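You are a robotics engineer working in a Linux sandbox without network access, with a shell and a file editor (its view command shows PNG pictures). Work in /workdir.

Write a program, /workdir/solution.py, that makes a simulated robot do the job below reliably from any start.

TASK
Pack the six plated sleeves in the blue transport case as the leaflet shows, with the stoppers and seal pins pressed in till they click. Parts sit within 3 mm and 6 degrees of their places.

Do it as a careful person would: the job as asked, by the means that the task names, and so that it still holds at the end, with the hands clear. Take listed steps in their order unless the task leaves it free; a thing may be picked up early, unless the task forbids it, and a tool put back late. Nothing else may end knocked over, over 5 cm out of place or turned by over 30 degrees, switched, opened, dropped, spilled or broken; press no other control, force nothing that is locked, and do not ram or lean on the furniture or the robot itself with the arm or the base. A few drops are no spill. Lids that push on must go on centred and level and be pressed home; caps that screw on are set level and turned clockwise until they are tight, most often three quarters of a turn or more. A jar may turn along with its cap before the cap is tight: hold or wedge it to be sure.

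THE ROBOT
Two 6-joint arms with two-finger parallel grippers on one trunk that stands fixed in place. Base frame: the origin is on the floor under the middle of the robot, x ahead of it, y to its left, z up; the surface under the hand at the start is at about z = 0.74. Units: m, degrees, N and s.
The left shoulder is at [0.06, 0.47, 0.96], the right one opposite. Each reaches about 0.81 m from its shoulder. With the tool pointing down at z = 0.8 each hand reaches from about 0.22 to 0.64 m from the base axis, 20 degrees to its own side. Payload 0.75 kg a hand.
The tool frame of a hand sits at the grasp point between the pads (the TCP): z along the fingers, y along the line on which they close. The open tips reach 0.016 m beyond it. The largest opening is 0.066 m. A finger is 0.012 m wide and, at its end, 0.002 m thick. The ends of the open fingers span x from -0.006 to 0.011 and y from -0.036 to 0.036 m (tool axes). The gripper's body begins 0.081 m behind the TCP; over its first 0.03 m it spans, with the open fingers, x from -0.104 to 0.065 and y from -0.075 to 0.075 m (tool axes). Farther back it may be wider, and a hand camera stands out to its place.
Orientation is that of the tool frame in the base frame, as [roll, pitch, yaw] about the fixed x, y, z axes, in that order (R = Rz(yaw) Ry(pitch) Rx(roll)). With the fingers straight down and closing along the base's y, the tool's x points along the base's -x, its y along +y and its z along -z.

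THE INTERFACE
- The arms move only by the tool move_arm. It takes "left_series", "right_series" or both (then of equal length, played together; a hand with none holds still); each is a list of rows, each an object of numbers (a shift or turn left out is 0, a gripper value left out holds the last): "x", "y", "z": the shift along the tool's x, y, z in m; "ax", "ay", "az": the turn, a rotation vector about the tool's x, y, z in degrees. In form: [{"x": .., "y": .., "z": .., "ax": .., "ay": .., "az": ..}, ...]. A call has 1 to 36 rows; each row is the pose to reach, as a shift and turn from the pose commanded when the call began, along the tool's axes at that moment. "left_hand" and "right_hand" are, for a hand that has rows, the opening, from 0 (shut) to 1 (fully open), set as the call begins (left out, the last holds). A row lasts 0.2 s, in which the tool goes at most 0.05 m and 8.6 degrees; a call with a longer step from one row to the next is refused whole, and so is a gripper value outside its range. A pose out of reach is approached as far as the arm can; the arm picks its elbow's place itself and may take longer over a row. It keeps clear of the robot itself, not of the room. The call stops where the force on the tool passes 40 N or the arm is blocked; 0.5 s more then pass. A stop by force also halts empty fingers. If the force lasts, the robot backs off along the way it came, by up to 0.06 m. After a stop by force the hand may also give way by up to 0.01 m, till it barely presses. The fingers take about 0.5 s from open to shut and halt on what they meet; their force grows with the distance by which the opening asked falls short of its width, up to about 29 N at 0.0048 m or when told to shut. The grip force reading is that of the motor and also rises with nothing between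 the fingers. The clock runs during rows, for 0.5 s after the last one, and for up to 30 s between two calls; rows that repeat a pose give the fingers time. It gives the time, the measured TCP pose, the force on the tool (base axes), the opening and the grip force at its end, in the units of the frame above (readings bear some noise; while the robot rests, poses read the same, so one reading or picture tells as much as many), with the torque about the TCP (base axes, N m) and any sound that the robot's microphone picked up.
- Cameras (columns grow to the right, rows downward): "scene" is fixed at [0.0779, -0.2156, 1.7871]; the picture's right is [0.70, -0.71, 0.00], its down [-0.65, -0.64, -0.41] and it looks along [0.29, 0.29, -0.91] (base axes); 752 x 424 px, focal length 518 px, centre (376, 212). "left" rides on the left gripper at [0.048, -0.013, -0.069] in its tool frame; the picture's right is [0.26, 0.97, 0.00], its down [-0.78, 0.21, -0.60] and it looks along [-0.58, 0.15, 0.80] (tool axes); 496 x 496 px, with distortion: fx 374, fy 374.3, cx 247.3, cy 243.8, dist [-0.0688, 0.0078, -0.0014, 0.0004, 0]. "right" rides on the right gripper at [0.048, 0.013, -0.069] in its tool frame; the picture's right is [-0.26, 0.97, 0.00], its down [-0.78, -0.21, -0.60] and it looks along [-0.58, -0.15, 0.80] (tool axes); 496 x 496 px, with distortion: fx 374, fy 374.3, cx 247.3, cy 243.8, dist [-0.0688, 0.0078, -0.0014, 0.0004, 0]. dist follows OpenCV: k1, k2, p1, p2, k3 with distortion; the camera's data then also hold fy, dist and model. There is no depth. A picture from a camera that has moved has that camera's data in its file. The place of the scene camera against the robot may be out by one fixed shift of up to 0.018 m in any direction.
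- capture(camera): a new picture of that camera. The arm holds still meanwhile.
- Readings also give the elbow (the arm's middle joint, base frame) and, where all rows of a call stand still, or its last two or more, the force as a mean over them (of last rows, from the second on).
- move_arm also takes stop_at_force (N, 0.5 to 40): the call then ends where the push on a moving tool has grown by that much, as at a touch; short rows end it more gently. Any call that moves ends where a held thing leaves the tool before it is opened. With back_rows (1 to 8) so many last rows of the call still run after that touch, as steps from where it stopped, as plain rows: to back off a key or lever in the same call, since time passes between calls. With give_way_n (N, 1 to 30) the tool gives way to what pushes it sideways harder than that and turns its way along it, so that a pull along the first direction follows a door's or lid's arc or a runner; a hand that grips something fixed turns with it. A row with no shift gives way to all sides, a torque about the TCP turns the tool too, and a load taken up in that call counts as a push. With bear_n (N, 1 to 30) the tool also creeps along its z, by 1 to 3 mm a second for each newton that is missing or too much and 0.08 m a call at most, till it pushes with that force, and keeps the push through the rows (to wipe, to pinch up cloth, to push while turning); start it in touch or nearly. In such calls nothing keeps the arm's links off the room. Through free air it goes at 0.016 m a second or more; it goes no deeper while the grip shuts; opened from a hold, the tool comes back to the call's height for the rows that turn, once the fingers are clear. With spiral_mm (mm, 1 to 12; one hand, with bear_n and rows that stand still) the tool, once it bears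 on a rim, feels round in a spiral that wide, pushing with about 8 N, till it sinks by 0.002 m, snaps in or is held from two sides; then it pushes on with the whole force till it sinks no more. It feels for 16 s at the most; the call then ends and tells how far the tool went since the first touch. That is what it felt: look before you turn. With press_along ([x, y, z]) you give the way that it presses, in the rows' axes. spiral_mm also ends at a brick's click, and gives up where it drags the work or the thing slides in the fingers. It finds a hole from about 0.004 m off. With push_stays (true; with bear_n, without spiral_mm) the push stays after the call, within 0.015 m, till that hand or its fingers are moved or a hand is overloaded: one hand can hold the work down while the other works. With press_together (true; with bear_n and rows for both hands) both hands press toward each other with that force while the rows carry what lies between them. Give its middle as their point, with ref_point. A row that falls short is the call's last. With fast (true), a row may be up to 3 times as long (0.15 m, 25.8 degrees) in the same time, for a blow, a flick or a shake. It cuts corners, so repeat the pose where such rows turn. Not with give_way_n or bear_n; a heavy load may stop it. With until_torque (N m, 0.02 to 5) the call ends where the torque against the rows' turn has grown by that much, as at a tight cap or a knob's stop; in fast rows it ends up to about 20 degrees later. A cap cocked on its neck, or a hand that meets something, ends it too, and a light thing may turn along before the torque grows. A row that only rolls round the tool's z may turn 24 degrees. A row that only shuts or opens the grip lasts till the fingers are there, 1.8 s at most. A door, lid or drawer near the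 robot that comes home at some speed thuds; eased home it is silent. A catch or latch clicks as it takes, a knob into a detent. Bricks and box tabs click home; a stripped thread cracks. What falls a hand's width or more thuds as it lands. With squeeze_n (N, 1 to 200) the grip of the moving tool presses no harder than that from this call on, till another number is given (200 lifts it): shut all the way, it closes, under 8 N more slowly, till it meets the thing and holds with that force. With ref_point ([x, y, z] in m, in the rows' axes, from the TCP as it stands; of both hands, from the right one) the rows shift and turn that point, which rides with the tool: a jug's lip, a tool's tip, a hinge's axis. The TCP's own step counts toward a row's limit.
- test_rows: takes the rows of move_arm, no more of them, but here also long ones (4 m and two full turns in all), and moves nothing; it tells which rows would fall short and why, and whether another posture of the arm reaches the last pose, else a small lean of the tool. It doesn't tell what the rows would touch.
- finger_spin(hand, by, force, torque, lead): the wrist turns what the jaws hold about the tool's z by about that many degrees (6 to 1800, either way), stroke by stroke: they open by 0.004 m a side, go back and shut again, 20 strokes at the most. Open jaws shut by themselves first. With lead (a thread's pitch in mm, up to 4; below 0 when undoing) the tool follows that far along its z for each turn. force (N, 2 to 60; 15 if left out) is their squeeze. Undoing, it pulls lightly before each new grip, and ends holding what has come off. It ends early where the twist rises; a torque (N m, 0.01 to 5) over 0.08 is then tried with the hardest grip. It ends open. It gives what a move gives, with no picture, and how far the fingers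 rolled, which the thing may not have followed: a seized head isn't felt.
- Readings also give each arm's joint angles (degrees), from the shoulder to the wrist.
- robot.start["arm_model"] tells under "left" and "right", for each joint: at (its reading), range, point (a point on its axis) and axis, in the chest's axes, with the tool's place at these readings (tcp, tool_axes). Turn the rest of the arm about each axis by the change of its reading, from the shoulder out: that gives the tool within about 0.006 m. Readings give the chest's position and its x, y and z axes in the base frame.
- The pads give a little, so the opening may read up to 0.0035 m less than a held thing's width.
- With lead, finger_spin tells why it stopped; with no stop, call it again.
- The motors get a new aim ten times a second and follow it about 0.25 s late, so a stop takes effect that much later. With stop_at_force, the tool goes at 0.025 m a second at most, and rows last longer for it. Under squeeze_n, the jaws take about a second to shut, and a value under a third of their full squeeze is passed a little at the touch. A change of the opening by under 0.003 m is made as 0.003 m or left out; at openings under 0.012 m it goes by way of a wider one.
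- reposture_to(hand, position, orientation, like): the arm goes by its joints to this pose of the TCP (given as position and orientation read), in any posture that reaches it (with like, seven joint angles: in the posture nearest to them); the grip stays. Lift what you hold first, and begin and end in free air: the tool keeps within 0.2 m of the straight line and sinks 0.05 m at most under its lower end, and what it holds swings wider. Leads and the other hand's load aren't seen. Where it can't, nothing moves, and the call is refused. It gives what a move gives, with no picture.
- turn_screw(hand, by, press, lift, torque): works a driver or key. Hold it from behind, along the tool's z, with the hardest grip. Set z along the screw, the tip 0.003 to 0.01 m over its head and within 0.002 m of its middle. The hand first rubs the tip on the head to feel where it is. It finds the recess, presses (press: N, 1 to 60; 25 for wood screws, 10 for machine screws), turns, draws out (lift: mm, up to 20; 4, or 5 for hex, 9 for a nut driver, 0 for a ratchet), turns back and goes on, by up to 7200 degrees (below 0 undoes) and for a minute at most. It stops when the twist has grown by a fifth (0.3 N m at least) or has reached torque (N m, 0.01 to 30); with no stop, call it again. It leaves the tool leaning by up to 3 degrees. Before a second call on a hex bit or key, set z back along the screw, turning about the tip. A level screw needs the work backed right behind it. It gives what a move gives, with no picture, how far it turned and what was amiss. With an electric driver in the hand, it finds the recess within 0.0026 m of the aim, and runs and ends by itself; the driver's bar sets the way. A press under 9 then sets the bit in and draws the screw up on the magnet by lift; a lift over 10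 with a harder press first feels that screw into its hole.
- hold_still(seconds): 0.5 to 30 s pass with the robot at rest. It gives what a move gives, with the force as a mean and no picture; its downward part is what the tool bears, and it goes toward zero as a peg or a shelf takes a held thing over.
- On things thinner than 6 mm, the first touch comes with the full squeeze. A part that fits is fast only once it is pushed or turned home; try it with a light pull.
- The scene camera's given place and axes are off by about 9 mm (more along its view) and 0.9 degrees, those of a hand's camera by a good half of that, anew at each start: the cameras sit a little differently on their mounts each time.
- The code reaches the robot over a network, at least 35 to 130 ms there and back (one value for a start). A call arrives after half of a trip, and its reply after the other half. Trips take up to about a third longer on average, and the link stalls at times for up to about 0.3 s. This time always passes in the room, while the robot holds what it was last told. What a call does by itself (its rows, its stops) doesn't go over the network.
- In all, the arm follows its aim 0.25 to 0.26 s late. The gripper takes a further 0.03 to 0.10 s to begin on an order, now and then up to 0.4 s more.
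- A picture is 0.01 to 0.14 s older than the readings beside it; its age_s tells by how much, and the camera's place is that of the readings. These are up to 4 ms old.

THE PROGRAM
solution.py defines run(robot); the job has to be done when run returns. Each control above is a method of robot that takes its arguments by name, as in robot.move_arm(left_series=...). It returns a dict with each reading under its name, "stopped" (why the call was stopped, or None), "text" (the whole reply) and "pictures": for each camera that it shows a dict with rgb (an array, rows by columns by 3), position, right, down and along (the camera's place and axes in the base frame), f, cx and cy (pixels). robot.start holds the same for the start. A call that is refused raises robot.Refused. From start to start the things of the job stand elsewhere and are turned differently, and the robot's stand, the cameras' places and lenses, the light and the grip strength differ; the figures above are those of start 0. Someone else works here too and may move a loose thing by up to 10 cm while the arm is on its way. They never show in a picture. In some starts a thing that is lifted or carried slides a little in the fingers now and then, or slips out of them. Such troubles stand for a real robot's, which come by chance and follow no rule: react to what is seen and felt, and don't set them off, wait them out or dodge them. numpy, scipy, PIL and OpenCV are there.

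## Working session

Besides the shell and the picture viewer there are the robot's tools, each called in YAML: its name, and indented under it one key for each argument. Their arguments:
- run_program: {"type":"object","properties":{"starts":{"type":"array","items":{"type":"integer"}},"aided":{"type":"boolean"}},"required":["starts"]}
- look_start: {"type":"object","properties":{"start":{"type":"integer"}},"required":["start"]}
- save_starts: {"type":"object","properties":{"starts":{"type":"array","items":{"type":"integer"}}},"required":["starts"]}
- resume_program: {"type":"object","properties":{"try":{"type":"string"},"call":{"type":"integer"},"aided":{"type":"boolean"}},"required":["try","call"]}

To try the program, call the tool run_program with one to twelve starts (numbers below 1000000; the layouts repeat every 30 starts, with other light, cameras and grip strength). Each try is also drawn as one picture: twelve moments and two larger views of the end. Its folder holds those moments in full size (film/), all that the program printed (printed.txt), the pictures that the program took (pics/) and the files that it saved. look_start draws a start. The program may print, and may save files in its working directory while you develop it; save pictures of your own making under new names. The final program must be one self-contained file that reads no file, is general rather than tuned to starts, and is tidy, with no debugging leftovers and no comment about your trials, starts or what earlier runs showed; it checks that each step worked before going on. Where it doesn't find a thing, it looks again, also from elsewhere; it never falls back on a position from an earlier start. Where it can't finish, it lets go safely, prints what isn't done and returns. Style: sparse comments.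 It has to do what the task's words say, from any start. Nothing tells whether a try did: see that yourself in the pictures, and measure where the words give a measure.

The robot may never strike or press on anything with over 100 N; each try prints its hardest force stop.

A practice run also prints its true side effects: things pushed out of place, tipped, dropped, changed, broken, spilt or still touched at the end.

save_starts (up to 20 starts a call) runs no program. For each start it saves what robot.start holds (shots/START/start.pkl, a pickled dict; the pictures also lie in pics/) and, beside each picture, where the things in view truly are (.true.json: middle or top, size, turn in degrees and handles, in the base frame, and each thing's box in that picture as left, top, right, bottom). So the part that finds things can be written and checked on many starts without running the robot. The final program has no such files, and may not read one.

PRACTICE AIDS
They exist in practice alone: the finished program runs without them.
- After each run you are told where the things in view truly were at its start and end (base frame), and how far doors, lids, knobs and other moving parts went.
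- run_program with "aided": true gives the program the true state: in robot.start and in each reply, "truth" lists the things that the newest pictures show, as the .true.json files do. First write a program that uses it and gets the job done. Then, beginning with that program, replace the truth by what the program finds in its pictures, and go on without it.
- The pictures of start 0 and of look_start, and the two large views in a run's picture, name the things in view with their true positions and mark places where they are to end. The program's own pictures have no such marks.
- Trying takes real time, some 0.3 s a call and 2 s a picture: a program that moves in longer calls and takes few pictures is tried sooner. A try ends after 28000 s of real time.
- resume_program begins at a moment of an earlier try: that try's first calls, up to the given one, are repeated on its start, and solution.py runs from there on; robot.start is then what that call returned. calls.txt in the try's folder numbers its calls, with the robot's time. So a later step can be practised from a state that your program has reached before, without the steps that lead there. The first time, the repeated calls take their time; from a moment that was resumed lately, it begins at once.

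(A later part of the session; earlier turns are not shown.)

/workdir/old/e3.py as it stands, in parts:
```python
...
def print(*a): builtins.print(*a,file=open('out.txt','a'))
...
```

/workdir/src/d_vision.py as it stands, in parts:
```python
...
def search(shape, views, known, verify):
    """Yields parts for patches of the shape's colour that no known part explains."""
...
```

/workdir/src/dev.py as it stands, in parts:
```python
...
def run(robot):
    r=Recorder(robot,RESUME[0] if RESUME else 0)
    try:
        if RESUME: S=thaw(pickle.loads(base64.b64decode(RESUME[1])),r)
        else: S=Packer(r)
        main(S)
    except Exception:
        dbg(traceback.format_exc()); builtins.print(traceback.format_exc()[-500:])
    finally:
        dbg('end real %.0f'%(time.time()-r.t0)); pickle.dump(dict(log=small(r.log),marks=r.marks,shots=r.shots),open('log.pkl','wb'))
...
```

run_program:
  starts: [0,1,2,3,4,8]
  aided: true

```text
start 0: the program did not end by itself; ended at 281 s after 110 calls; force stops 0; side effects: none; picture: runs/020_start0/film.png
truly, at the start (base frame, m): transport case middle [0.47, 0.047, 0.76], turned -92.0 degrees; long divider middle [0.62, 0.336, 0.765], turned -99.0 degrees; short divider middle [0.551, 0.347, 0.765], turned -99.0 degrees; short divider middle [0.585, 0.341, 0.765], turned -99.0 degrees; plated sleeve middle [0.382, 0.3, 0.769], turned -156.0 degrees; plated sleeve middle [0.447, 0.339, 0.769], turned 55.0 degrees; plated sleeve middle [0.456, 0.237, 0.769], turned 55.0 degrees; plated sleeve middle [0.308, 0.28, 0.769], turned -2.0 degrees; plated sleeve middle [0.637, 0.192, 0.769], turned -14.0 degrees; plated sleeve middle [0.317, 0.364, 0.769], turned -62.0 degrees; clear hood middle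 [0.359, -0.275, 0.784], turned -105.0 degrees; green stopper middle [0.36, 0.178, 0.753], turned -108.0 degrees; green stopper middle [0.261, 0.119, 0.753], turned -68.0 degrees; green stopper middle [0.281, 0.058, 0.753], turned -131.0 degrees; green stopper middle [0.297, -0.08, 0.753], turned 102.0 degrees; green stopper middle [0.483, -0.173, 0.753], turned -141.0 degrees
truly, at the end (base frame, m): transport case middle [0.47, 0.047, 0.76], turned -92.0 degrees; long divider middle [0.62, 0.336, 0.765], turned -99.0 degrees; plated sleeve middle [0.382, 0.3, 0.769], turned -156.0 degrees; plated sleeve middle [0.447, 0.339, 0.769], turned 55.0 degrees; plated sleeve middle [0.456, 0.237, 0.769], turned 55.0 degrees; plated sleeve middle [0.308, 0.28, 0.769], turned -2.0 degrees; plated sleeve middle [0.637, 0.192, 0.769], turned -14.0 degrees; plated sleeve middle [0.317, 0.364, 0.769], turned -62.0 degrees; clear hood middle [0.359, -0.275, 0.784], turned -105.0 degrees; green stopper middle [0.36, 0.178, 0.753], turned -108.0 degrees; green stopper middle [0.261, 0.119, 0.753], turned -68.0 degrees; green stopper middle [0.281, 0.058, 0.753], turned -131.0 degrees; green stopper middle [0.297, -0.08, 0.753], turned 102.0 degrees; green stopper middle [0.483, -0.173, 0.753], turned -141.0 degrees; green stopper middle [0.607, -0.226, 0.753], turned 81.0 degrees; seal pin middle [0.601, 0.124, 0.749], turned -129.0 degrees

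start 1: the program did not end by itself; ended at 266 s after 105 calls; force stops 0; side effects: none; picture: runs/020_start1/film.png
truly, at the start (base frame, m): transport case middle [0.589, -0.048, 0.76], turned -86.0 degrees; long divider middle [0.602, 0.24, 0.765], turned -91.0 degrees; short divider middle [0.532, 0.241, 0.765], turned -91.0 degrees; short divider middle [0.567, 0.24, 0.765], turned -91.0 degrees; plated sleeve middle [0.348, 0.205, 0.769], turned 65.0 degrees; plated sleeve middle [0.473, 0.182, 0.769], turned -63.0 degrees; plated sleeve middle [0.285, 0.054, 0.769], turned 151.0 degrees; plated sleeve middle [0.627, 0.101, 0.769], turned 78.0 degrees; plated sleeve middle [0.47, 0.342, 0.769], turned 121.0 degrees; plated sleeve middle [0.43, -0.02, 0.769], turned 166.0 degrees; clear hood middle [0.581, -0.313, 0.784], turned 118.0 degrees; green stopper middle [0.431, -0.111, 0.753], turned 166.0 degrees; green stopper middle [0.362, -0.375, 0.753], turned 130.0 degrees; green stopper middle [0.319, -0.174, 0.753], turned 98.0 degrees; green stopper middle [0.428, -0.27, 0.753], turned 112.0 degrees; green stopper middle [0.498, -0.116, 0.753], turned -173.0 degrees
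truly, at the end (base frame, m): transport case middle [0.589, -0.048, 0.76], turned -86.0 degrees; long divider middle [0.602, 0.24, 0.765], turned -91.0 degrees; short divider middle [0.532, 0.241, 0.765], turned -91.0 degrees; short divider middle [0.567, 0.24, 0.765], turned -91.0 degrees; plated sleeve middle [0.473, 0.182, 0.769], turned -63.0 degrees; plated sleeve middle [0.285, 0.054, 0.769], turned 151.0 degrees; plated sleeve middle [0.627, 0.101, 0.769], turned 78.0 degrees; plated sleeve middle [0.47, 0.342, 0.769], turned 121.0 degrees; plated sleeve middle [0.43, -0.02, 0.769], turned 166.0 degrees; clear hood middle [0.581, -0.313, 0.784], turned 118.0 degrees; green stopper middle [0.431, -0.111, 0.753], turned 166.0 degrees; green stopper middle [0.362, -0.375, 0.753], turned 130.0 degrees; green stopper middle [0.319, -0.174, 0.753], turned 98.0 degrees; green stopper middle [0.428, -0.27, 0.753], turned 112.0 degrees; green stopper middle [0.498, -0.116, 0.753], turned -173.0 degrees; green stopper middle [0.414, -0.21, 0.753], turned -32.0 degrees

start 2: the program ran to its end; ended at 386 s after 173 calls; force stops 0; side effects: pack case is still touched; picture: runs/020_start2/film.png
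truly, at the start (base frame, m): transport case middle [0.506, 0.115, 0.76], turned -39.0 degrees; long divider middle [0.6, 0.33, 0.765], turned -90.0 degrees; short divider middle [0.53, 0.33, 0.765], turned -90.0 degrees; short divider middle [0.565, 0.33, 0.765], turned -90.0 degrees; plated sleeve middle [0.385, 0.364, 0.769], turned -162.0 degrees; plated sleeve middle [0.477, 0.447, 0.769], turned 125.0 degrees; plated sleeve middle [0.462, 0.339, 0.769], turned -37.0 degrees; plated sleeve middle [0.653, 0.285, 0.769], turned -134.0 degrees; plated sleeve middle [0.394, 0.268, 0.769], turned 170.0 degrees; plated sleeve middle [0.302, 0.196, 0.769], turned -127.0 degrees; clear hood middle [0.613, -0.231, 0.784], turned -128.0 degrees; green stopper middle [0.621, -0.038, 0.753], turned 11.0 degrees; green stopper middle [0.404, -0.092, 0.753], turned 174.0 degrees; green stopper middle [0.369, -0.04, 0.753], turned 158.0 degrees; green stopper middle [0.546, -0.072, 0.753], turned -157.0 degrees; green stopper middle [0.659, 0.077, 0.753], turned 29.0 degrees
truly, at the end (base frame, m): transport case middle [0.434, 0.09, 0.946], turned -91.0 degrees; long divider middle [0.6, 0.33, 0.765], turned -90.0 degrees; short divider middle [0.53, 0.33, 0.765], turned -90.0 degrees; short divider middle [0.565, 0.33, 0.765], turned -90.0 degrees; plated sleeve middle [0.477, 0.447, 0.769], turned 125.0 degrees; plated sleeve middle [0.462, 0.339, 0.769], turned -37.0 degrees; plated sleeve middle [0.653, 0.285, 0.769], turned -134.0 degrees; plated sleeve middle [0.394, 0.268, 0.769], turned 170.0 degrees; plated sleeve middle [0.302, 0.196, 0.769], turned -127.0 degrees; clear hood middle [0.613, -0.231, 0.784], turned -128.0 degrees; green stopper middle [0.621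, -0.038, 0.753], turned 11.0 degrees; green stopper middle [0.404, -0.092, 0.753], turned 174.0 degrees; green stopper middle [0.369, -0.04, 0.753], turned 158.0 degrees; green stopper middle [0.546, -0.072, 0.753], turned -157.0 degrees; green stopper middle [0.659, 0.077, 0.753], turned 29.0 degrees; green stopper middle [0.355, -0.192, 0.753], turned 80.0 degrees
ution.py", line 385, in pose
    return self.holder.pose @ self.place if self.holder else self.place
           ^^^^^^^^^^^^^^^^
  File "solution.py", line 385, in pose
    return self.holder.pose @ self.place if self.holder else self.place
           ^^^^^^^^^^^^^^^^
  File "solution.py", line 385, in pose
    return self.holder.pose @ self.place if self.holder else self.place
           ^^^^^^^^^^^^^^^^
  [Previous line repeated 988 more times]
RecursionError: maximum recursion depth exceeded

start 3: the program did not end by itself; ended at 267 s after 107 calls; force stops 0; side effects: none; picture: runs/020_start3/film.png
truly, at the start (base frame, m): transport case middle [0.556, 0.004, 0.76], turned 85.0 degrees; long divider middle [0.629, 0.224, 0.765], turned -90.0 degrees; short divider middle [0.559, 0.224, 0.765], turned -90.0 degrees; short divider middle [0.594, 0.224, 0.765], turned -90.0 degrees; plated sleeve middle [0.418, 0.354, 0.769], turned -48.0 degrees; plated sleeve middle [0.484, 0.393, 0.769], turned 42.0 degrees; plated sleeve middle [0.337, 0.264, 0.769], turned 115.0 degrees; plated sleeve middle [0.437, 0.092, 0.769], turned 10.0 degrees; plated sleeve middle [0.444, 0.271, 0.769], turned 144.0 degrees; plated sleeve middle [0.391, 0.167, 0.769], turned -166.0 degrees; clear hood middle [0.646, -0.305, 0.784], turned 159.0 degrees; green stopper middle [0.336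, 0.177, 0.753], turned 109.0 degrees; green stopper middle [0.568, -0.158, 0.753], turned -133.0 degrees; green stopper middle [0.468, -0.144, 0.753], turned 111.0 degrees; green stopper middle [0.368, -0.153, 0.753], turned 147.0 degrees; green stopper middle [0.473, -0.252, 0.753], turned 157.0 degrees
truly, at the end (base frame, m): transport case middle [0.556, 0.004, 0.76], turned 85.0 degrees; long divider middle [0.629, 0.224, 0.765], turned -90.0 degrees; short divider middle [0.559, 0.224, 0.765], turned -90.0 degrees; short divider middle [0.594, 0.224, 0.765], turned -90.0 degrees; plated sleeve middle [0.418, 0.354, 0.769], turned -48.0 degrees; plated sleeve middle [0.484, 0.393, 0.769], turned 42.0 degrees; plated sleeve middle [0.437, 0.092, 0.769], turned 10.0 degrees; plated sleeve middle [0.444, 0.271, 0.769], turned 144.0 degrees; plated sleeve middle [0.391, 0.167, 0.769], turned -166.0 degrees; clear hood middle [0.646, -0.305, 0.784], turned 159.0 degrees; green stopper middle [0.336, 0.177, 0.753], turned 109.0 degrees; green stopper middle [0.568, -0.158, 0.753], turned -133.0 degrees; green stopper middle [0.468, -0.144, 0.753], turned 111.0 degrees; green stopper middle [0.368, -0.153, 0.753], turned 147.0 degrees; green stopper middle [0.473, -0.252, 0.753], turned 157.0 degrees; green stopper middle [0.366, -0.228, 0.753], turned 83.0 degrees

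start 4: the program did not end by itself; ended at 282 s after 108 calls; force stops 0; side effects: none; picture: runs/020_start4/film.png
truly, at the start (base frame, m): transport case middle [0.512, -0.071, 0.76], turned -168.0 degrees; long divider middle [0.582, 0.214, 0.765], turned -108.0 degrees; short divider middle [0.516, 0.235, 0.765], turned -108.0 degrees; short divider middle [0.549, 0.224, 0.765], turned -108.0 degrees; plated sleeve middle [0.421, 0.183, 0.769], turned -74.0 degrees; plated sleeve middle [0.583, 0.09, 0.769], turned 105.0 degrees; plated sleeve middle [0.342, 0.208, 0.769], turned 20.0 degrees; plated sleeve middle [0.29, -0.02, 0.769], turned 78.0 degrees; plated sleeve middle [0.407, 0.125, 0.769], turned -18.0 degrees; plated sleeve middle [0.381, 0.279, 0.769], turned 103.0 degrees; clear hood middle [0.669, -0.318, 0.784], turned 25.0 degrees; green stopper middle [0.306, 0.142, 0.753], turned -83.0 degrees; green stopper middle [0.357, -0.129, 0.753], turned -84.0 degrees; green stopper middle [0.379, -0.27, 0.753], turned 117.0 degrees; green stopper middle [0.497, -0.228, 0.753], turned -51.0 degrees; green stopper middle [0.394, -0.2, 0.753], turned -5.0 degrees
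truly, at the end (base frame, m): transport case middle [0.512, -0.071, 0.76], turned -168.0 degrees; long divider middle [0.582, 0.214, 0.765], turned -108.0 degrees; short divider middle [0.516, 0.235, 0.765], turned -108.0 degrees; short divider middle [0.549, 0.224, 0.765], turned -108.0 degrees; plated sleeve middle [0.421, 0.183, 0.769], turned -74.0 degrees; plated sleeve middle [0.583, 0.09, 0.769], turned 105.0 degrees; plated sleeve middle [0.342, 0.208, 0.769], turned 20.0 degrees; plated sleeve middle [0.29, -0.02, 0.769], turned 78.0 degrees; plated sleeve middle [0.407, 0.125, 0.769], turned -18.0 degrees; plated sleeve middle [0.381, 0.279, 0.769], turned 103.0 degrees; clear hood middle [0.669, -0.318, 0.784], turned 25.0 degrees; green stopper middle [0.306, 0.142, 0.753], turned -83.0 degrees; green stopper middle [0.357, -0.129, 0.753], turned -84.0 degrees; green stopper middle [0.379, -0.27, 0.753], turned 117.0 degrees; green stopper middle [0.497, -0.228, 0.753], turned -51.0 degrees; green stopper middle [0.394, -0.2, 0.753], turned -5.0 degrees

start 8: the program did not end by itself; ended at 278 s after 108 calls; force stops 0; side effects: none; picture: runs/020_start8/film.png
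truly, at the start (base frame, m): transport case middle [0.462, -0.029, 0.76], turned 104.0 degrees; long divider middle [0.609, 0.227, 0.765], turned -82.0 degrees; short divider middle [0.54, 0.217, 0.765], turned -82.0 degrees; short divider middle [0.574, 0.222, 0.765], turned -82.0 degrees; plated sleeve middle [0.574, 0.006, 0.769], turned -73.0 degrees; plated sleeve middle [0.354, 0.391, 0.769], turned 157.0 degrees; plated sleeve middle [0.436, 0.147, 0.769], turned -84.0 degrees; plated sleeve middle [0.412, 0.31, 0.769], turned -164.0 degrees; plated sleeve middle [0.423, 0.241, 0.769], turned -96.0 degrees; plated sleeve middle [0.295, 0.276, 0.769], turned -64.0 degrees; clear hood middle [0.568, -0.297, 0.784], turned -94.0 degrees; green stopper middle [0.4, -0.185, 0.753], turned -101.0 degrees; green stopper middle [0.597, -0.091, 0.753], turned -2.0 degrees; green stopper middle [0.352, -0.11, 0.753], turned -9.0 degrees; green stopper middle [0.293, -0.079, 0.753], turned -28.0 degrees; green stopper middle [0.347, -0.31, 0.753], turned -22.0 degrees
truly, at the end (base frame, m): transport case middle [0.462, -0.029, 0.76], turned 104.0 degrees; long divider middle [0.609, 0.227, 0.765], turned -82.0 degrees; short divider middle [0.54, 0.217, 0.765], turned -82.0 degrees; short divider middle [0.574, 0.222, 0.765], turned -82.0 degrees; plated sleeve middle [0.574, 0.006, 0.769], turned -73.0 degrees; plated sleeve middle [0.354, 0.391, 0.769], turned 157.0 degrees; plated sleeve middle [0.436, 0.147, 0.769], turned -84.0 degrees; plated sleeve middle [0.412, 0.31, 0.769], turned -164.0 degrees; plated sleeve middle [0.423, 0.241, 0.769], turned -96.0 degrees; plated sleeve middle [0.295, 0.276, 0.769], turned -64.0 degrees; clear hood middle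 [0.568, -0.297, 0.784], turned -94.0 degrees; green stopper middle [0.4, -0.185, 0.753], turned -101.0 degrees; green stopper middle [0.597, -0.091, 0.753], turned -2.0 degrees; green stopper middle [0.293, -0.079, 0.753], turned -28.0 degrees; green stopper middle [0.347, -0.31, 0.753], turned -22.0 degrees; green stopper middle [0.69, -0.321, 0.753], turned 0.0 degrees
```

```bash
cd /workdir; for s in 0 1 3 4 8; do echo -- $s; ls runs/020_start$s; tail -c 300 runs/020_start$s/printed.txt; tail -n 3 runs/020_start$s/out.txt | cut -c1-200; tail -n 2 runs/020_start$s/calls.txt | cut -c1-200; done; head -60 runs/020_start2/out.txt | cut -c1-220; dmesg 2>/dev/null | tail -5
```

```text
-- 0
calls.txt
film
film.png
out.txt
pics
printed.txt
solution.py
case(468 47 760 y88)  leaflet(749 101 872 y1)  hood(355 -275 784 y75)  rack(583 341 749 y81)  pin block(348 80 750 y90)  sleeve(315 365 769 y10)  sleeve(445 340 769 y-8)  sleeve(306 281 769 y-8)  slee
== call 110 t 281.2 real 198 long divider
  workload 12.830093451483705
109 281.2 s move_arm
110 281.3 s capture
-- 1
calls.txt
film
film.png
out.txt
pics
printed.txt
solution.py
case(587 -47 760 y94)  leaflet(761 -19 872 y1)  hood(578 -312 784 y118)  rack(564 243 749 y89)  pin block(347 -19 749 y90)  sleeve(467 344 769 y6)  sleeve(625 102 769 y-8)  sleeve(345 207 769 y10)  sl
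== call 105 t 266.1 real 186 long divider
  workload inf
104 266.1 s move_arm
105 266.2 s capture
-- 3
calls.txt
film
film.png
out.txt
pics
printed.txt
solution.py
case(557 0 760 y85)  leaflet(749 17 872 y-3)  hood(644 -310 784 y159)  rack(597 221 749 y89)  pin block(350 -22 750 y90)  sleeve(421 352 769 y8)  sleeve(446 269 769 y8)  sleeve(338 263 769 y8)  sleeve
== call 107 t 267.3 real 196 long divider
  workload inf
106 267.3 s move_arm
107 267.3 s capture
-- 4
calls.txt
film
film.png
out.txt
pics
printed.txt
solution.py
case(513 -65 760 y13)  leaflet(745 65 872 y1)  hood(674 -311 784 y26)  rack(546 231 749 y73)  pin block(358 -40 750 y101)  sleeve(377 285 769 y6)  sleeve(582 97 769 y-8)  sleeve(340 213 768 y8)  sleev
== call 108 t 282.2 real 201 long divider
  workload inf
107 282.2 s move_arm
108 282.2 s capture
-- 8
calls.txt
film
film.png
out.txt
pics
printed.txt
solution.py
case(464 -32 760 y104)  leaflet(729 -43 872 y1)  hood(567 -302 784 y86)  rack(577 219 749 y98)  pin block(351 -22 750 y89)  sleeve(358 389 769 y-9)  sleeve(298 275 769 y9)  sleeve(415 309 769 y-5)  sl
== call 108 t 277.5 real 207 long divider
  workload inf
107 277.5 s move_arm
108 277.6 s capture
left off [ 1.07 -0.16  0.24 -1.98  0.23 -0.34] mount [ 53.63 -13.91 -77.95] [-31.86 -23.64  72.36] n 15
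right off [-0.04 -0.33 -0.42  1.32 -1.04 -0.53] mount [ 55.54   9.94 -73.9 ] [-26.25 -34.69 100.5 ] n 15
case(508 119 760 y142)  leaflet(769 135 872 y-1)  hood(618 -227 784 y52)  rack(565 335 750 y90)  pin block(352 82 750 y91)  sleeve(384 368 769 y-7)  sleeve(463 343 769 y4)  sleeve(476 452 769 y10)  sleeve(303 198 769 y4)
== call 107 t 267.5 real 210 long divider
  workload inf
  better (array([0.43, 0.1 ]), np.float64(90.0), []) 7.078829638687565
   measure 110 case 230 249 [ 0.1  0.4  0.   0.   0.  -0.1] sd [0.2  0.11 0.33]
   measure 112 case 61 80 [-0.  -0.2  0.3 -0.  -0.  -0.2] sd [1.01 0.69 0.77]
    settle 3 [ 0.89 -1.04 -3.77 -0.48  0.31  0.  ]
    settle 1 [-0.03 -0.66 -0.55  0.02  0.54  0.18]
   gripped 0.0024 [-0.8  0.5 -0.3 -0.3 -0.5  0.1] q [-34.4   46.    73.6    0.27  44.35   6.83]
   in hand 121 case [(1, 49), (45, 49), (46, 50)] [ 0.6 -0.7  2.1  1.9  0.4 -0.9] w 0.0024
   in hand 123 case [(48, 49), (73, 74), (95, 95)] [ 0.3  0.2 -0.1  1.8  3.5 -1.1] w 0.0024
   off [ 1.7  0.3  2.7  1.9 -3.5  0.5]
    settle 2 [ 0.57  0.27 -0.75 -2.69 -1.56  0.66]
   in hand 127 case [(95, 96), (95, 96), (95, 96)] [-0.  -0.  -0.   0.  -0.1  0. ] w 0.0024
   off [-0.3 -1.   0.1  1.4 -2.2 -0.6]
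    settle 2 [ 2.33 -0.99  0.81 -2.29 -2.14  0.56]
   in hand 131 case [(95, 96), (95, 96), (95, 96)] [-0.   0.  -0.   0.  -0.1 -0. ] w 0.0024
   off [-0.2  0.  -0.8  1.7 -1.8 -0.6]
    settle 2 [-0.59  0.43  0.62 -1.48 -1.62  0.37]
    bring [ 0.1 -1.9  2.8 -0.4  0.2  0.3] Fz -4.5
    settle 3 [ 0.77 -1.77 -4.25 -0.15 -0.15 -0.04]
    lower [ 2.09 -0.64  8.18] Fz 1.9
    lower [ 1.81 -0.72  7.96] Fz 1.9
== call 141 t 346.6 real 292 long divider
TROUBLE 141 something lies under the case
== call 142 t 349.8 real 295 long divider
  workload 6.905285762692699
== call 142 t 349.8 real 296 long divider
   left [0.43 0.1  0.78] goal 0 cost 4.1 grasp [  0. -45.  29.] tilt 15
   in hand 144 case [(96, 97), (96, 97), (95, 96)] [-0.   0.  -0.1 -0.1  0.1  0.1] w 0.0024
   measure 144 case 95 96 [ 0.  -0.1  0.  -0.  -0.   0. ] sd [0.29 2.56 1.24]
   off [ -4.2   0.  -55.4   0.    1.8  -0. ]
    settle 2 [ 1.33 -1.4   1.82  0.51  0.83 -0.15]
   in hand 148 case [(95, 96), (95, 96), (95, 96)] [ 0.  -0.   0.1 -0.   0.2 -0. ] w 0.0024
   measure 148 case 96 96 [ 0.   0.3 -0.1  0.  -0.  -0. ] sd [0.33 2.48 1.25]
   off [ -4.2   0.  -55.3   0.    1.8  -0. ]
    settle 2 [-0.36 -1.2  -1.44  0.98  0.76 -0.33]
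   in hand 152 case [(94, 96), (95, 96), (95, 96)] [ 0.  -0.   0.1  0.   0.2  0. ] w 0.0024
   measure 152 case 95 96 [ 0.1  1.  -0.3  0.  -0.  -0. ] sd [0.35 2.44 1.26]
   off [ -4.2  -0.  -55.1   0.    1.9  -0. ]
    settle 2 [-0.42  0.27 -3.39  1.59  1.83 -0.5 ]
    settle 9 [ 0.69 -0.63 -1.3   0.97  1.19 -0.18]
    bring [ 0.1  1.2 -1.3  0.   0.   0.2] Fz -6.2
    bring [ 1.4  0.9 -1.4  0.1 -0.2  0.1] Fz -5.9
    bring [-0.1  0.4 -1.6  0.3 -0.4  0.2] Fz 2.1
    lower [-0.66 -0.64 23.85] Fz 2.0
    lower [-0.83 -0.76 17.94] Fz 1.6
    lower [-0.34 -0.81 13.88] Fz 1.3
    lower [-0.59 -0.21  7.87] Fz 1.3
    lower [-0.35  0.72  1.45] Fz 0.4
    lower [-0.15  0.32 -1.13] Fz -0.5
Traceback (most recent call last):
  File "solution.py", line 1605, in run
    main(S)
    ~~~~^^^
  File "solution.py", line 1618, in main
    S.pack()
    ~~~~~~^^
```

run_program:
  starts: [0,1,2,3,4,8]
  aided: true

```text
start 0: the program ran to its end; ended at 1363 s after 835 calls; force stops 0; side effects: pack pin1 is still touched; picture: runs/021_start0/film.png
truly, at the start (base frame, m): transport case middle [0.47, 0.047, 0.76], turned -92.0 degrees; long divider middle [0.62, 0.336, 0.765], turned -99.0 degrees; short divider middle [0.551, 0.347, 0.765], turned -99.0 degrees; short divider middle [0.585, 0.341, 0.765], turned -99.0 degrees; plated sleeve middle [0.382, 0.3, 0.769], turned -156.0 degrees; plated sleeve middle [0.447, 0.339, 0.769], turned 55.0 degrees; plated sleeve middle [0.456, 0.237, 0.769], turned 55.0 degrees; plated sleeve middle [0.308, 0.28, 0.769], turned -2.0 degrees; plated sleeve middle [0.637, 0.192, 0.769], turned -14.0 degrees; plated sleeve middle [0.317, 0.364, 0.769], turned -62.0 degrees; clear hood middle [0.359, -0.275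, 0.784], turned -105.0 degrees; green stopper middle [0.36, 0.178, 0.753], turned -108.0 degrees; green stopper middle [0.261, 0.119, 0.753], turned -68.0 degrees; green stopper middle [0.281, 0.058, 0.753], turned -131.0 degrees; green stopper middle [0.297, -0.08, 0.753], turned 102.0 degrees; green stopper middle [0.483, -0.173, 0.753], turned -141.0 degrees
truly, at the end (base frame, m): transport case middle [0.476, 0.043, 0.76], turned -90.0 degrees; long divider middle [0.475, 0.043, 0.761], turned -90.0 degrees; short divider middle [0.475, 0.066, 0.761], turned 0.0 degrees; short divider middle [0.476, 0.02, 0.761], turned 0.0 degrees; plated sleeve middle [0.453, 0.042, 0.773], turned 179.0 degrees; plated sleeve middle [0.454, 0.087, 0.773], turned 32.0 degrees; plated sleeve middle [0.498, 0.088, 0.773], turned 41.0 degrees; plated sleeve middle [0.5, -0.002, 0.773], turned -84.0 degrees; plated sleeve middle [0.454, -0.002, 0.773], turned -58.0 degrees; plated sleeve middle [0.498, 0.043, 0.773], turned -142.0 degrees; clear hood middle [0.476, 0.042, 0.804], turned 90.0 degrees; green stopper middle [0.454, 0.087, 0.805], turned -109.0 degrees; green stopper middle [0.498, 0.043, 0.805], turned 35.0 degrees; green stopper middle [0.453, 0.042, 0.805], turned -78.0 degrees; green stopper middle [0.498, 0.088, 0.805], turned 151.0 degrees; green stopper middle [0.5, -0.002, 0.805], turned -46.0 degrees
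.py", line 1339, in press_in
    raise Trouble(f'the {shape.name} does not enter its hole')
<run_path>.Trouble: the seal pin does not enter its hole

During handling of the above exception, another exception occurred:

Traceback (most recent call last):
  File "solution.py", line 1610, in run
    main(S)
    ~~~~^^^
  File "solution.py", line 1623, in main
    S.pack()
    ~~~~~~^^
  File "solution.py", line 1542, in pack
    raise SystemError('too many troubles')
SystemError: too many troubles

start 1: the program ran to its end; ended at 1564 s after 961 calls; force stops 0; side effects: pack pin0 is still touched; picture: runs/021_start1/film.png
truly, at the start (base frame, m): transport case middle [0.589, -0.048, 0.76], turned -86.0 degrees; long divider middle [0.602, 0.24, 0.765], turned -91.0 degrees; short divider middle [0.532, 0.241, 0.765], turned -91.0 degrees; short divider middle [0.567, 0.24, 0.765], turned -91.0 degrees; plated sleeve middle [0.348, 0.205, 0.769], turned 65.0 degrees; plated sleeve middle [0.473, 0.182, 0.769], turned -63.0 degrees; plated sleeve middle [0.285, 0.054, 0.769], turned 151.0 degrees; plated sleeve middle [0.627, 0.101, 0.769], turned 78.0 degrees; plated sleeve middle [0.47, 0.342, 0.769], turned 121.0 degrees; plated sleeve middle [0.43, -0.02, 0.769], turned 166.0 degrees; clear hood middle [0.581, -0.313, 0.784], turned 118.0 degrees; green stopper middle [0.431, -0.111, 0.753], turned 166.0 degrees; green stopper middle [0.362, -0.375, 0.753], turned 130.0 degrees; green stopper middle [0.319, -0.174, 0.753], turned 98.0 degrees; green stopper middle [0.428, -0.27, 0.753], turned 112.0 degrees; green stopper middle [0.498, -0.116, 0.753], turned -173.0 degrees
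truly, at the end (base frame, m): transport case middle [0.44, 0.099, 0.76], turned -59.0 degrees; long divider middle [0.44, 0.099, 0.761], turned -59.0 degrees; short divider middle [0.428, 0.118, 0.761], turned 31.0 degrees; short divider middle [0.452, 0.079, 0.761], turned 31.0 degrees; plated sleeve middle [0.421, 0.088, 0.773], turned 55.0 degrees; plated sleeve middle [0.445, 0.052, 0.773], turned -132.0 degrees; plated sleeve middle [0.436, 0.148, 0.773], turned -160.0 degrees; plated sleeve middle [0.46, 0.11, 0.773], turned 22.0 degrees; plated sleeve middle [0.398, 0.126, 0.773], turned 88.0 degrees; plated sleeve middle [0.483, 0.072, 0.773], turned -135.0 degrees; clear hood middle [0.44, 0.098, 0.804], turned -59.0 degrees; green stopper middle [0.421, 0.088, 0.805], turned 105.0 degrees; green stopper middle [0.436, 0.148, 0.805], turned 134.0 degrees; green stopper middle [0.483, 0.072, 0.805], turned -16.0 degrees; green stopper middle [0.46, 0.11, 0.805], turned -96.0 degrees; green stopper middle [0.445, 0.052, 0.805], turned 174.0 degrees
at
             ~~~~~~~~~~~^^^^^^^^^^^^^^^^^
  File "solution.py", line 1202, in locate
    raise Lost(part)
<run_path>.Lost: lost sight of the case

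During handling of the above exception, another exception occurred:

Traceback (most recent call last):
  File "solution.py", line 1610, in run
    main(S)
    ~~~~^^^
  File "solution.py", line 1623, in main
    S.pack()
    ~~~~~~^^
  File "solution.py", line 1542, in pack
    raise SystemError('too many troubles')
SystemError: too many troubles

start 2: the program ran to its end; ended at 1387 s after 872 calls; force stops 0; side effects: none; picture: runs/021_start2/film.png
truly, at the start (base frame, m): transport case middle [0.506, 0.115, 0.76], turned -39.0 degrees; long divider middle [0.6, 0.33, 0.765], turned -90.0 degrees; short divider middle [0.53, 0.33, 0.765], turned -90.0 degrees; short divider middle [0.565, 0.33, 0.765], turned -90.0 degrees; plated sleeve middle [0.385, 0.364, 0.769], turned -162.0 degrees; plated sleeve middle [0.477, 0.447, 0.769], turned 125.0 degrees; plated sleeve middle [0.462, 0.339, 0.769], turned -37.0 degrees; plated sleeve middle [0.653, 0.285, 0.769], turned -134.0 degrees; plated sleeve middle [0.394, 0.268, 0.769], turned 170.0 degrees; plated sleeve middle [0.302, 0.196, 0.769], turned -127.0 degrees; clear hood middle [0.613, -0.231, 0.784], turned -128.0 degrees; green stopper middle [0.621, -0.038, 0.753], turned 11.0 degrees; green stopper middle [0.404, -0.092, 0.753], turned 174.0 degrees; green stopper middle [0.369, -0.04, 0.753], turned 158.0 degrees; green stopper middle [0.546, -0.072, 0.753], turned -157.0 degrees; green stopper middle [0.659, 0.077, 0.753], turned 29.0 degrees
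truly, at the end (base frame, m): transport case middle [0.431, 0.096, 0.76], turned -89.0 degrees; long divider middle [0.431, 0.096, 0.761], turned -89.0 degrees; short divider middle [0.431, 0.118, 0.761], turned 1.0 degrees; short divider middle [0.432, 0.073, 0.761], turned 1.0 degrees; plated sleeve middle [0.454, 0.097, 0.773], turned 165.0 degrees; plated sleeve middle [0.411, 0.051, 0.773], turned 66.0 degrees; plated sleeve middle [0.409, 0.143, 0.773], turned -69.0 degrees; plated sleeve middle [0.455, 0.048, 0.773], turned -150.0 degrees; plated sleeve middle [0.409, 0.094, 0.773], turned -157.0 degrees; plated sleeve middle [0.453, 0.142, 0.773], turned -115.0 degrees; clear hood middle [0.432, 0.097, 0.804], turned -89.0 degrees; green stopper middle [0.409, 0.143, 0.805], turned 43.0 degrees; green stopper middle [0.455, 0.048, 0.805], turned 166.0 degrees; green stopper middle [0.409, 0.094, 0.805], turned 167.0 degrees; green stopper middle [0.411, 0.051, 0.805], turned -136.0 degrees; green stopper middle [0.453, 0.142, 0.805], turned -50.0 degrees
Traceback (most recent call last):
  File "solution.py", line 1610, in run
    main(S)
    ~~~~^^^
  File "solution.py", line 1623, in main
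    S.pack()
    ~~~~~~^^
  File "solution.py", line 1537, in pack
    self.advance(shape)
    ~~~~~~~~~~~~^^^^^^^
  File "solution.py", line 1487, in advance
    raise SystemError(f'no way to pack the {shape.name}')
SystemError: no way to pack the seal pin

start 3: the program ran to its end; ended at 1332 s after 825 calls; force stops 0; side effects: pack hood is still touched; pack hood does not stay where it was left; picture: runs/021_start3/film.png
truly, at the start (base frame, m): transport case middle [0.556, 0.004, 0.76], turned 85.0 degrees; long divider middle [0.629, 0.224, 0.765], turned -90.0 degrees; short divider middle [0.559, 0.224, 0.765], turned -90.0 degrees; short divider middle [0.594, 0.224, 0.765], turned -90.0 degrees; plated sleeve middle [0.418, 0.354, 0.769], turned -48.0 degrees; plated sleeve middle [0.484, 0.393, 0.769], turned 42.0 degrees; plated sleeve middle [0.337, 0.264, 0.769], turned 115.0 degrees; plated sleeve middle [0.437, 0.092, 0.769], turned 10.0 degrees; plated sleeve middle [0.444, 0.271, 0.769], turned 144.0 degrees; plated sleeve middle [0.391, 0.167, 0.769], turned -166.0 degrees; clear hood middle [0.646, -0.305, 0.784], turned 159.0 degrees; green stopper middle [0.336, 0.177, 0.753], turned 109.0 degrees; green stopper middle [0.568, -0.158, 0.753], turned -133.0 degrees; green stopper middle [0.468, -0.144, 0.753], turned 111.0 degrees; green stopper middle [0.368, -0.153, 0.753], turned 147.0 degrees; green stopper middle [0.473, -0.252, 0.753], turned 157.0 degrees
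truly, at the end (base frame, m): transport case middle [0.462, -0.017, 0.76], turned 76.0 degrees; long divider middle [0.461, -0.017, 0.761], turned -104.0 degrees; short divider middle [0.467, 0.005, 0.761], turned -14.0 degrees; short divider middle [0.456, -0.039, 0.761], turned -14.0 degrees; plated sleeve middle [0.472, -0.065, 0.773], turned 170.0 degrees; plated sleeve middle [0.429, -0.055, 0.773], turned -118.0 degrees; plated sleeve middle [0.485, -0.023, 0.773], turned -43.0 degrees; plated sleeve middle [0.452, 0.031, 0.773], turned 19.0 degrees; plated sleeve middle [0.493, 0.02, 0.773], turned 95.0 degrees; plated sleeve middle [0.442, -0.011, 0.773], turned 135.0 degrees; clear hood middle [0.463, -0.017, 0.837], turned -105.0 degrees; green stopper middle [0.452, 0.031, 0.805], turned 69.0 degrees; green stopper middle [0.485, -0.023, 0.805], turned 105.0 degrees; green stopper middle [0.442, -0.011, 0.805], turned 178.0 degrees; green stopper middle [0.429, -0.055, 0.805], turned 173.0 degrees; green stopper middle [0.493, 0.02, 0.805], turned -163.0 degrees
~~~~~^^^^^^
  File "solution.py", line 1366, in cover
    raise Trouble('the hood does not slide on')
<run_path>.Trouble: the hood does not slide on

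During handling of the above exception, another exception occurred:

Traceback (most recent call last):
  File "solution.py", line 1610, in run
    main(S)
    ~~~~^^^
  File "solution.py", line 1623, in main
    S.pack()
    ~~~~~~^^
  File "solution.py", line 1542, in pack
    raise SystemError('too many troubles')
SystemError: too many troubles

start 4: the program ran to its end; ended at 1116 s after 660 calls; force stops 0; side effects: pack stopper1 is still touched; picture: runs/021_start4/film.png
truly, at the start (base frame, m): transport case middle [0.512, -0.071, 0.76], turned -168.0 degrees; long divider middle [0.582, 0.214, 0.765], turned -108.0 degrees; short divider middle [0.516, 0.235, 0.765], turned -108.0 degrees; short divider middle [0.549, 0.224, 0.765], turned -108.0 degrees; plated sleeve middle [0.421, 0.183, 0.769], turned -74.0 degrees; plated sleeve middle [0.583, 0.09, 0.769], turned 105.0 degrees; plated sleeve middle [0.342, 0.208, 0.769], turned 20.0 degrees; plated sleeve middle [0.29, -0.02, 0.769], turned 78.0 degrees; plated sleeve middle [0.407, 0.125, 0.769], turned -18.0 degrees; plated sleeve middle [0.381, 0.279, 0.769], turned 103.0 degrees; clear hood middle [0.669, -0.318, 0.784], turned 25.0 degrees; green stopper middle [0.306, 0.142, 0.753], turned -83.0 degrees; green stopper middle [0.357, -0.129, 0.753], turned -84.0 degrees; green stopper middle [0.379, -0.27, 0.753], turned 117.0 degrees; green stopper middle [0.497, -0.228, 0.753], turned -51.0 degrees; green stopper middle [0.394, -0.2, 0.753], turned -5.0 degrees
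truly, at the end (base frame, m): transport case middle [0.45, 0.013, 0.76], turned -90.0 degrees; long divider middle [0.45, 0.013, 0.761], turned -90.0 degrees; short divider middle [0.45, 0.035, 0.761], turned 0.0 degrees; short divider middle [0.451, -0.01, 0.761], turned 0.0 degrees; plated sleeve middle [0.473, 0.057, 0.773], turned -57.0 degrees; plated sleeve middle [0.429, -0.031, 0.773], turned 77.0 degrees; plated sleeve middle [0.473, -0.032, 0.773], turned -55.0 degrees; plated sleeve middle [0.429, 0.057, 0.773], turned 95.0 degrees; plated sleeve middle [0.43, 0.014, 0.773], turned -35.0 degrees; plated sleeve middle [0.473, 0.013, 0.773], turned 32.0 degrees; clear hood middle [0.669, -0.318, 0.784], turned 25.0 degrees; green stopper middle [0.429, 0.057, 0.805], turned -91.0 degrees; green stopper middle [0.431, 0.016, 0.813], turned -119.0 degrees; green stopper middle [0.379, -0.27, 0.753], turned 117.0 degrees; green stopper middle [0.429, -0.031, 0.805], turned -36.0 degrees; green stopper middle [0.473, -0.032, 0.805], turned -70.0 degrees
n.py", line 1339, in press_in
    raise Trouble(f'the {shape.name} does not enter its hole')
<run_path>.Trouble: the stopper does not enter its hole

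During handling of the above exception, another exception occurred:

Traceback (most recent call last):
  File "solution.py", line 1610, in run
    main(S)
    ~~~~^^^
  File "solution.py", line 1623, in main
    S.pack()
    ~~~~~~^^
  File "solution.py", line 1542, in pack
    raise SystemError('too many troubles')
SystemError: too many troubles

start 8: the program ran to its end; ended at 1141 s after 662 calls; force stops 0; side effects: pack stopper1 is still touched; picture: runs/021_start8/film.png
truly, at the start (base frame, m): transport case middle [0.462, -0.029, 0.76], turned 104.0 degrees; long divider middle [0.609, 0.227, 0.765], turned -82.0 degrees; short divider middle [0.54, 0.217, 0.765], turned -82.0 degrees; short divider middle [0.574, 0.222, 0.765], turned -82.0 degrees; plated sleeve middle [0.574, 0.006, 0.769], turned -73.0 degrees; plated sleeve middle [0.354, 0.391, 0.769], turned 157.0 degrees; plated sleeve middle [0.436, 0.147, 0.769], turned -84.0 degrees; plated sleeve middle [0.412, 0.31, 0.769], turned -164.0 degrees; plated sleeve middle [0.423, 0.241, 0.769], turned -96.0 degrees; plated sleeve middle [0.295, 0.276, 0.769], turned -64.0 degrees; clear hood middle [0.568, -0.297, 0.784], turned -94.0 degrees; green stopper middle [0.4, -0.185, 0.753], turned -101.0 degrees; green stopper middle [0.597, -0.091, 0.753], turned -2.0 degrees; green stopper middle [0.352, -0.11, 0.753], turned -9.0 degrees; green stopper middle [0.293, -0.079, 0.753], turned -28.0 degrees; green stopper middle [0.347, -0.31, 0.753], turned -22.0 degrees
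truly, at the end (base frame, m): transport case middle [0.397, 0.056, 0.76], turned 137.0 degrees; long divider middle [0.397, 0.056, 0.761], turned -43.0 degrees; short divider middle [0.381, 0.071, 0.761], turned -133.0 degrees; short divider middle [0.414, 0.04, 0.761], turned -133.0 degrees; plated sleeve middle [0.415, 0.01, 0.773], turned -18.0 degrees; plated sleeve middle [0.383, 0.038, 0.773], turned 87.0 degrees; plated sleeve middle [0.446, 0.042, 0.773], turned -101.0 degrees; plated sleeve middle [0.412, 0.072, 0.773], turned -113.0 degrees; plated sleeve middle [0.381, 0.102, 0.773], turned -76.0 degrees; clear hood middle [0.568, -0.297, 0.784], turned -94.0 degrees; green stopper middle [0.35, 0.071, 0.805], turned -32.0 degrees; green stopper middle [0.446, 0.045, 0.814], turned 18.0 degrees; green stopper middle [0.415, 0.01, 0.805], turned 24.0 degrees; green stopper middle [0.383, 0.038, 0.805], turned 6.0 degrees; green stopper middle [0.347, -0.31, 0.753], turned -22.0 degrees; green stopper middle [0.69, -0.321, 0.753], turned 0.0 degrees
n.py", line 1339, in press_in
    raise Trouble(f'the {shape.name} does not enter its hole')
<run_path>.Trouble: the stopper does not enter its hole

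During handling of the above exception, another exception occurred:

Traceback (most recent call last):
  File "solution.py", line 1610, in run
    main(S)
    ~~~~^^^
  File "solution.py", line 1623, in main
    S.pack()
    ~~~~~~^^
  File "solution.py", line 1542, in pack
    raise SystemError('too many troubles')
SystemError: too many troubles
```

```bash
cd /workdir; sed -i 's/builtins.print(traceback.format_exc()\[-500:\])/builtins.print(traceback.format_exc().splitlines()[-1])/' src/dev.py; cat > st.sh <<'E'
#!/bin/bash
# st.sh run : short status
for d in runs/$(printf %03d $1)_*; do echo "-- $d snaps $(grep -c 'heard: snap' $d/out.txt)"; grep -a "TROUBLE\|found\|left the tool\|passed its\|blocked\|^end\|better\|thud\|^[A-Za-z]*Error\|PRINT" $d/out.txt | cut -c1-${2:-110} | awk '{k=$0; sub(/TROUBLE [0-9]+/,"",k); if(k==l){n++}else{if(n)print "   ... x" n; n=0; print}; l=k} END{if(n)print "   ... x" n}'; done
E
chmod +x st.sh; ./st.sh 21
```

```text
-- runs/021_start0 snaps 6
  better None 7.485665007362632
TROUBLE 210 the short divider does not slide in
TROUBLE 502 the stopper does not enter its hole
   ... x2
TROUBLE 794 the seal pin does not enter its hole
   ... x3
SystemError: too many troubles
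end real 1214 cpu 33 ['VmHWM:\t  332780 kB\n']
-- runs/021_start1 snaps 7
  better (array([0.43, 0.1 ]), np.float64(119.99999999999999), []) 8.809077888953302
TROUBLE 470 the stopper does not enter its hole
   ... x1
TROUBLE 829 the seal pin does not enter its hole
   ... x5
SystemError: too many troubles
end real 1460 cpu 34 ['VmHWM:\t  318420 kB\n']
-- runs/021_start2 snaps 6
  better (array([0.43, 0.1 ]), np.float64(90.0), []) 7.072185163728712
TROUBLE 521 the stopper does not enter its hole
   ... x3
TROUBLE 781 the hood does not slide on
   ... x3
SystemError: no way to pack the seal pin
end real 1260 cpu 36 ['VmHWM:\t  340352 kB\n']
-- runs/021_start3 snaps 6
  better (array([ 0.46, -0.02]), np.float64(75.0), []) 17.231651026273788
TROUBLE 161 the long divider does not slide in
TROUBLE 572 the stopper does not enter its hole
   ... x6
SystemError: too many troubles
end real 1135 cpu 29 ['VmHWM:\t  308624 kB\n']
-- runs/021_start4 snaps 3
  better (array([0.45, 0.02]), np.float64(90.0), []) 11.435728669375376
TROUBLE 585 the stopper does not enter its hole
   ... x7
SystemError: too many troubles
end real 976 cpu 30 ['VmHWM:\t  322580 kB\n']
-- runs/021_start8 snaps 3
  better (array([0.4 , 0.06]), np.float64(135.0), []) 9.661170708938647
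TROUBLE 232 the short divider does not slide in
TROUBLE 479 the stopper does not enter its hole
   ... x6
SystemError: too many troubles
end real 969 cpu 30 ['VmHWM:\t  313632 kB\n']
```

```bash
cd /workdir; cat > st.sh <<'E'
#!/usr/bin/env python3
import sys,glob,re,itertools
for d in sorted(glob.glob('/workdir/runs/%03d_*'%int(sys.argv[1])),key=lambda d:int(d.split('start')[1])):
    L=open(d+'/out.txt').read().split('\n'); print('--',d.split('/')[-1],'snaps',sum('heard: snap' in l for l in L),[l[:22] for l in L if l.startswith('end')])
    L=[l.strip()[:120] for l in L if re.search(r'TROUBLE|found|left the tool|passed its|blocked|better|thud|^[A-Za-z]*Error|PRINT|AUDIT',l)]
    for k,g in itertools.groupby(L,lambda l:re.sub(r'TROUBLE \d+','',l)):
        g=list(g); print('  ',g[0],'x%d'%len(g) if len(g)>1 else '')
E
./st.sh 21; awk '/== call 5[5-9][0-9]/,0' runs/021_start4/out.txt | cut -c1-150 | head -64
```

```text
-- 021_start0 snaps 6 ['end real 1214 cpu 33 [']
   better None 7.485665007362632 
   TROUBLE 210 the short divider does not slide in 
   TROUBLE 502 the stopper does not enter its hole x3
   TROUBLE 794 the seal pin does not enter its hole x4
   SystemError: too many troubles 
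-- 021_start1 snaps 7 ['end real 1460 cpu 34 [']
   better (array([0.43, 0.1 ]), np.float64(119.99999999999999), []) 8.809077888953302 
   TROUBLE 470 the stopper does not enter its hole x2
   TROUBLE 829 the seal pin does not enter its hole x6
   SystemError: too many troubles 
-- 021_start2 snaps 6 ['end real 1260 cpu 36 [']
   better (array([0.43, 0.1 ]), np.float64(90.0), []) 7.072185163728712 
   TROUBLE 521 the stopper does not enter its hole x4
   TROUBLE 781 the hood does not slide on x4
   SystemError: no way to pack the seal pin 
-- 021_start3 snaps 6 ['end real 1135 cpu 29 [']
   better (array([ 0.46, -0.02]), np.float64(75.0), []) 17.231651026273788 
   TROUBLE 161 the long divider does not slide in 
   TROUBLE 572 the stopper does not enter its hole x7
   SystemError: too many troubles 
-- 021_start4 snaps 3 ["end real 976 cpu 30 ['"]
   better (array([0.45, 0.02]), np.float64(90.0), []) 11.435728669375376 
   TROUBLE 585 the stopper does not enter its hole x8
   SystemError: too many troubles 
-- 021_start8 snaps 3 ["end real 969 cpu 30 ['"]
   better (array([0.4 , 0.06]), np.float64(135.0), []) 9.661170708938647 
   TROUBLE 232 the short divider does not slide in 
   TROUBLE 479 the stopper does not enter its hole x7
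   SystemError: too many troubles 
== call 562 t 975.7 real 822 stopper
   right [ 0.36 -0.12  0.75] goal 1 cost 4.9 grasp [ 0.   0.  16.4] tilt 20
   measure 564 stopper 66 68 [-0.1  0.3 -0.1 -0.  -0.   0. ] sd [0.19 0.64 0.49]
   measure 566 stopper 93 93 [ 0.1 -0.1 -0.4  0.  -0.  -0. ] sd [0.09 0.24 0.36]
    settle 3 [-1.14  0.01 -6.07  0.23  0.34 -0.25]
    settle 2 [-0.02  0.64 -0.79  0.2   0.12 -0.09]
   gripped 0.0125 [-0.3  0.5 -0.7 -0.1 -0.1 -0.3] q [ 42.82  30.69 108.8   27.81  29.85 -65.81]
   in hand 576 stopper [(56, 60), (55, 60), (55, 60)] [-0.3  0.  -0.1 -0.  -0.2  0. ] w 0.0125
== call 576 t 998.4 real 839 stopper
   right [ 0.36 -0.12  0.79] goal 1 cost 4.6 grasp [ 0.   0.  16.4] tilt 20
   in hand 578 stopper [(47, 57), (51, 59), (53, 59)] [ 0.1  0.  -0.  -0.   0.5  0. ] w 0.0125
   measure 578 case 54 58 [ 0.3  0.1  0.1 -0.  -0.1  0. ] sd [0.34 0.8  0.6 ]
   off [-0.8 -1.3 -0.6 -0.5  0.3 -0.4]
    settle 3 [-0.5  -0.45  1.33 -0.13  0.27 -0.14]
    lower [0.25 0.25 7.73] Fz 3.3
    lower [1.24 1.46 6.72] Fz 7.0
    lower [0.66 0.63 6.65] Fz 4.7
    lower [1.55 1.56 5.92] Fz 6.8
== call 585 t 1012.7 real 854 stopper
TROUBLE 585 the stopper does not enter its hole
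== call 586 t 1015.9 real 857 stopper
   right [0.43 0.02 0.83] goal 1 cost 4.9 grasp [ 0.   0.  16.4] tilt 20
   in hand 588 stopper [(51, 59), (53, 61), (50, 60)] [ 0.   0.  -0.1 -0.   0.4  0. ] w 0.0125
   measure 588 case 52 55 [-0.2 -0.2  0.  -0.  -0.1 -0. ] sd [0.35 0.82 0.61]
   off [ 0.9 -1.3 -1.1 -0.8 -0.1  0. ]
    settle 3 [ 0.2   0.51  1.04  0.31 -0.37  0.02]
    lower [ 0.09 -0.33  7.3 ] Fz 3.4
    lower [0.57 0.55 6.33] Fz 5.1
    lower [0.81 0.89 6.35] Fz 6.2
== call 594 t 1024.9 real 867 stopper
TROUBLE 594 the stopper does not enter its hole
== call 595 t 1028.1 real 870 stopper
   right [0.43 0.02 0.83] goal 1 cost 5.1 grasp [ 0.   0.  16.4] tilt 20
   in hand 597 stopper [(48, 58), (49, 58), (50, 58)] [ 0.   0.  -0.1 -0.   0.5  0. ] w 0.0125
   measure 597 case 52 55 [ 0.4  0.1  0.1  0.  -0.1 -0.1] sd [0.39 0.83 0.62]
   off [-0.2 -0.5 -0.1 -0.5  0.   0.1]
    settle 2 [ 0.24  0.33  0.53  0.44 -0.1  -0.25]
    lower [0.42 1.11 8.57] Fz 3.3
    lower [0.57 1.82 7.81] Fz 5.4
    lower [0.57 1.82 7.71] Fz 6.2
== call 602 t 1035.9 real 880 stopper
TROUBLE 602 the stopper does not enter its hole
== call 603 t 1039.1 real 882 stopper
   right [0.43 0.02 0.83] goal 1 cost 5.6 grasp [ 0.   0.  16.4] tilt 20
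   in hand 605 stopper [(48, 57), (48, 57), (50, 57)] [ 0.   0.  -0.1 -0.   0.3  0. ] w 0.0125
   measure 605 case 53 57 [-0.4  0.1  0.1  0.  -0.1  0.1] sd [0.42 0.87 0.64]
   off [-0.1 -0.3  0.3 -0.3  0.2 -0. ]
    settle 2 [ 0.13  0.28 -0.33 -0.12 -0.25  0.12]
    lower [0.63 0.25 8.54] Fz 1.7
    lower [1.06 0.87 7.38] Fz 5.1
    lower [1.43 1.45 7.3 ] Fz 4.9
    lower [0.91 0.83 7.26] Fz 3.3
== call 611 t 1048.0 real 893 stopper
TROUBLE 611 the stopper does not enter its hole
== call 612 t 1051.2 real 896 stopper
   right [0.43 0.02 0.83] goal 1 cost 5.6 grasp [ 0.   0.  16.4] tilt 20
   in hand 614 stopper [(41, 59), (50, 61), (49, 61)] [ 0.8  0.   1.4 -0.1  0.5 -0. ] w 0.0125
   measure 614 case 52 56 [ 0.1  0.1  0.   0.  -0.1 -0. ] sd [0.42 0.86 0.64]
   off [ 0.1 -0.1 -1.8 -0.6  0.1 -0.2]
    settle 8 [-0.83 -0.69 -1.41  0.23 -0.22 -0.27]
    lower [ 0.17 -0.13  8.23] Fz -3.0
    lower [1.41 1.51 8.01] Fz 5.1
    lower [1.24 0.83 7.58] Fz 4.4
== call 625 t 1066.1 real 912 stopper
```

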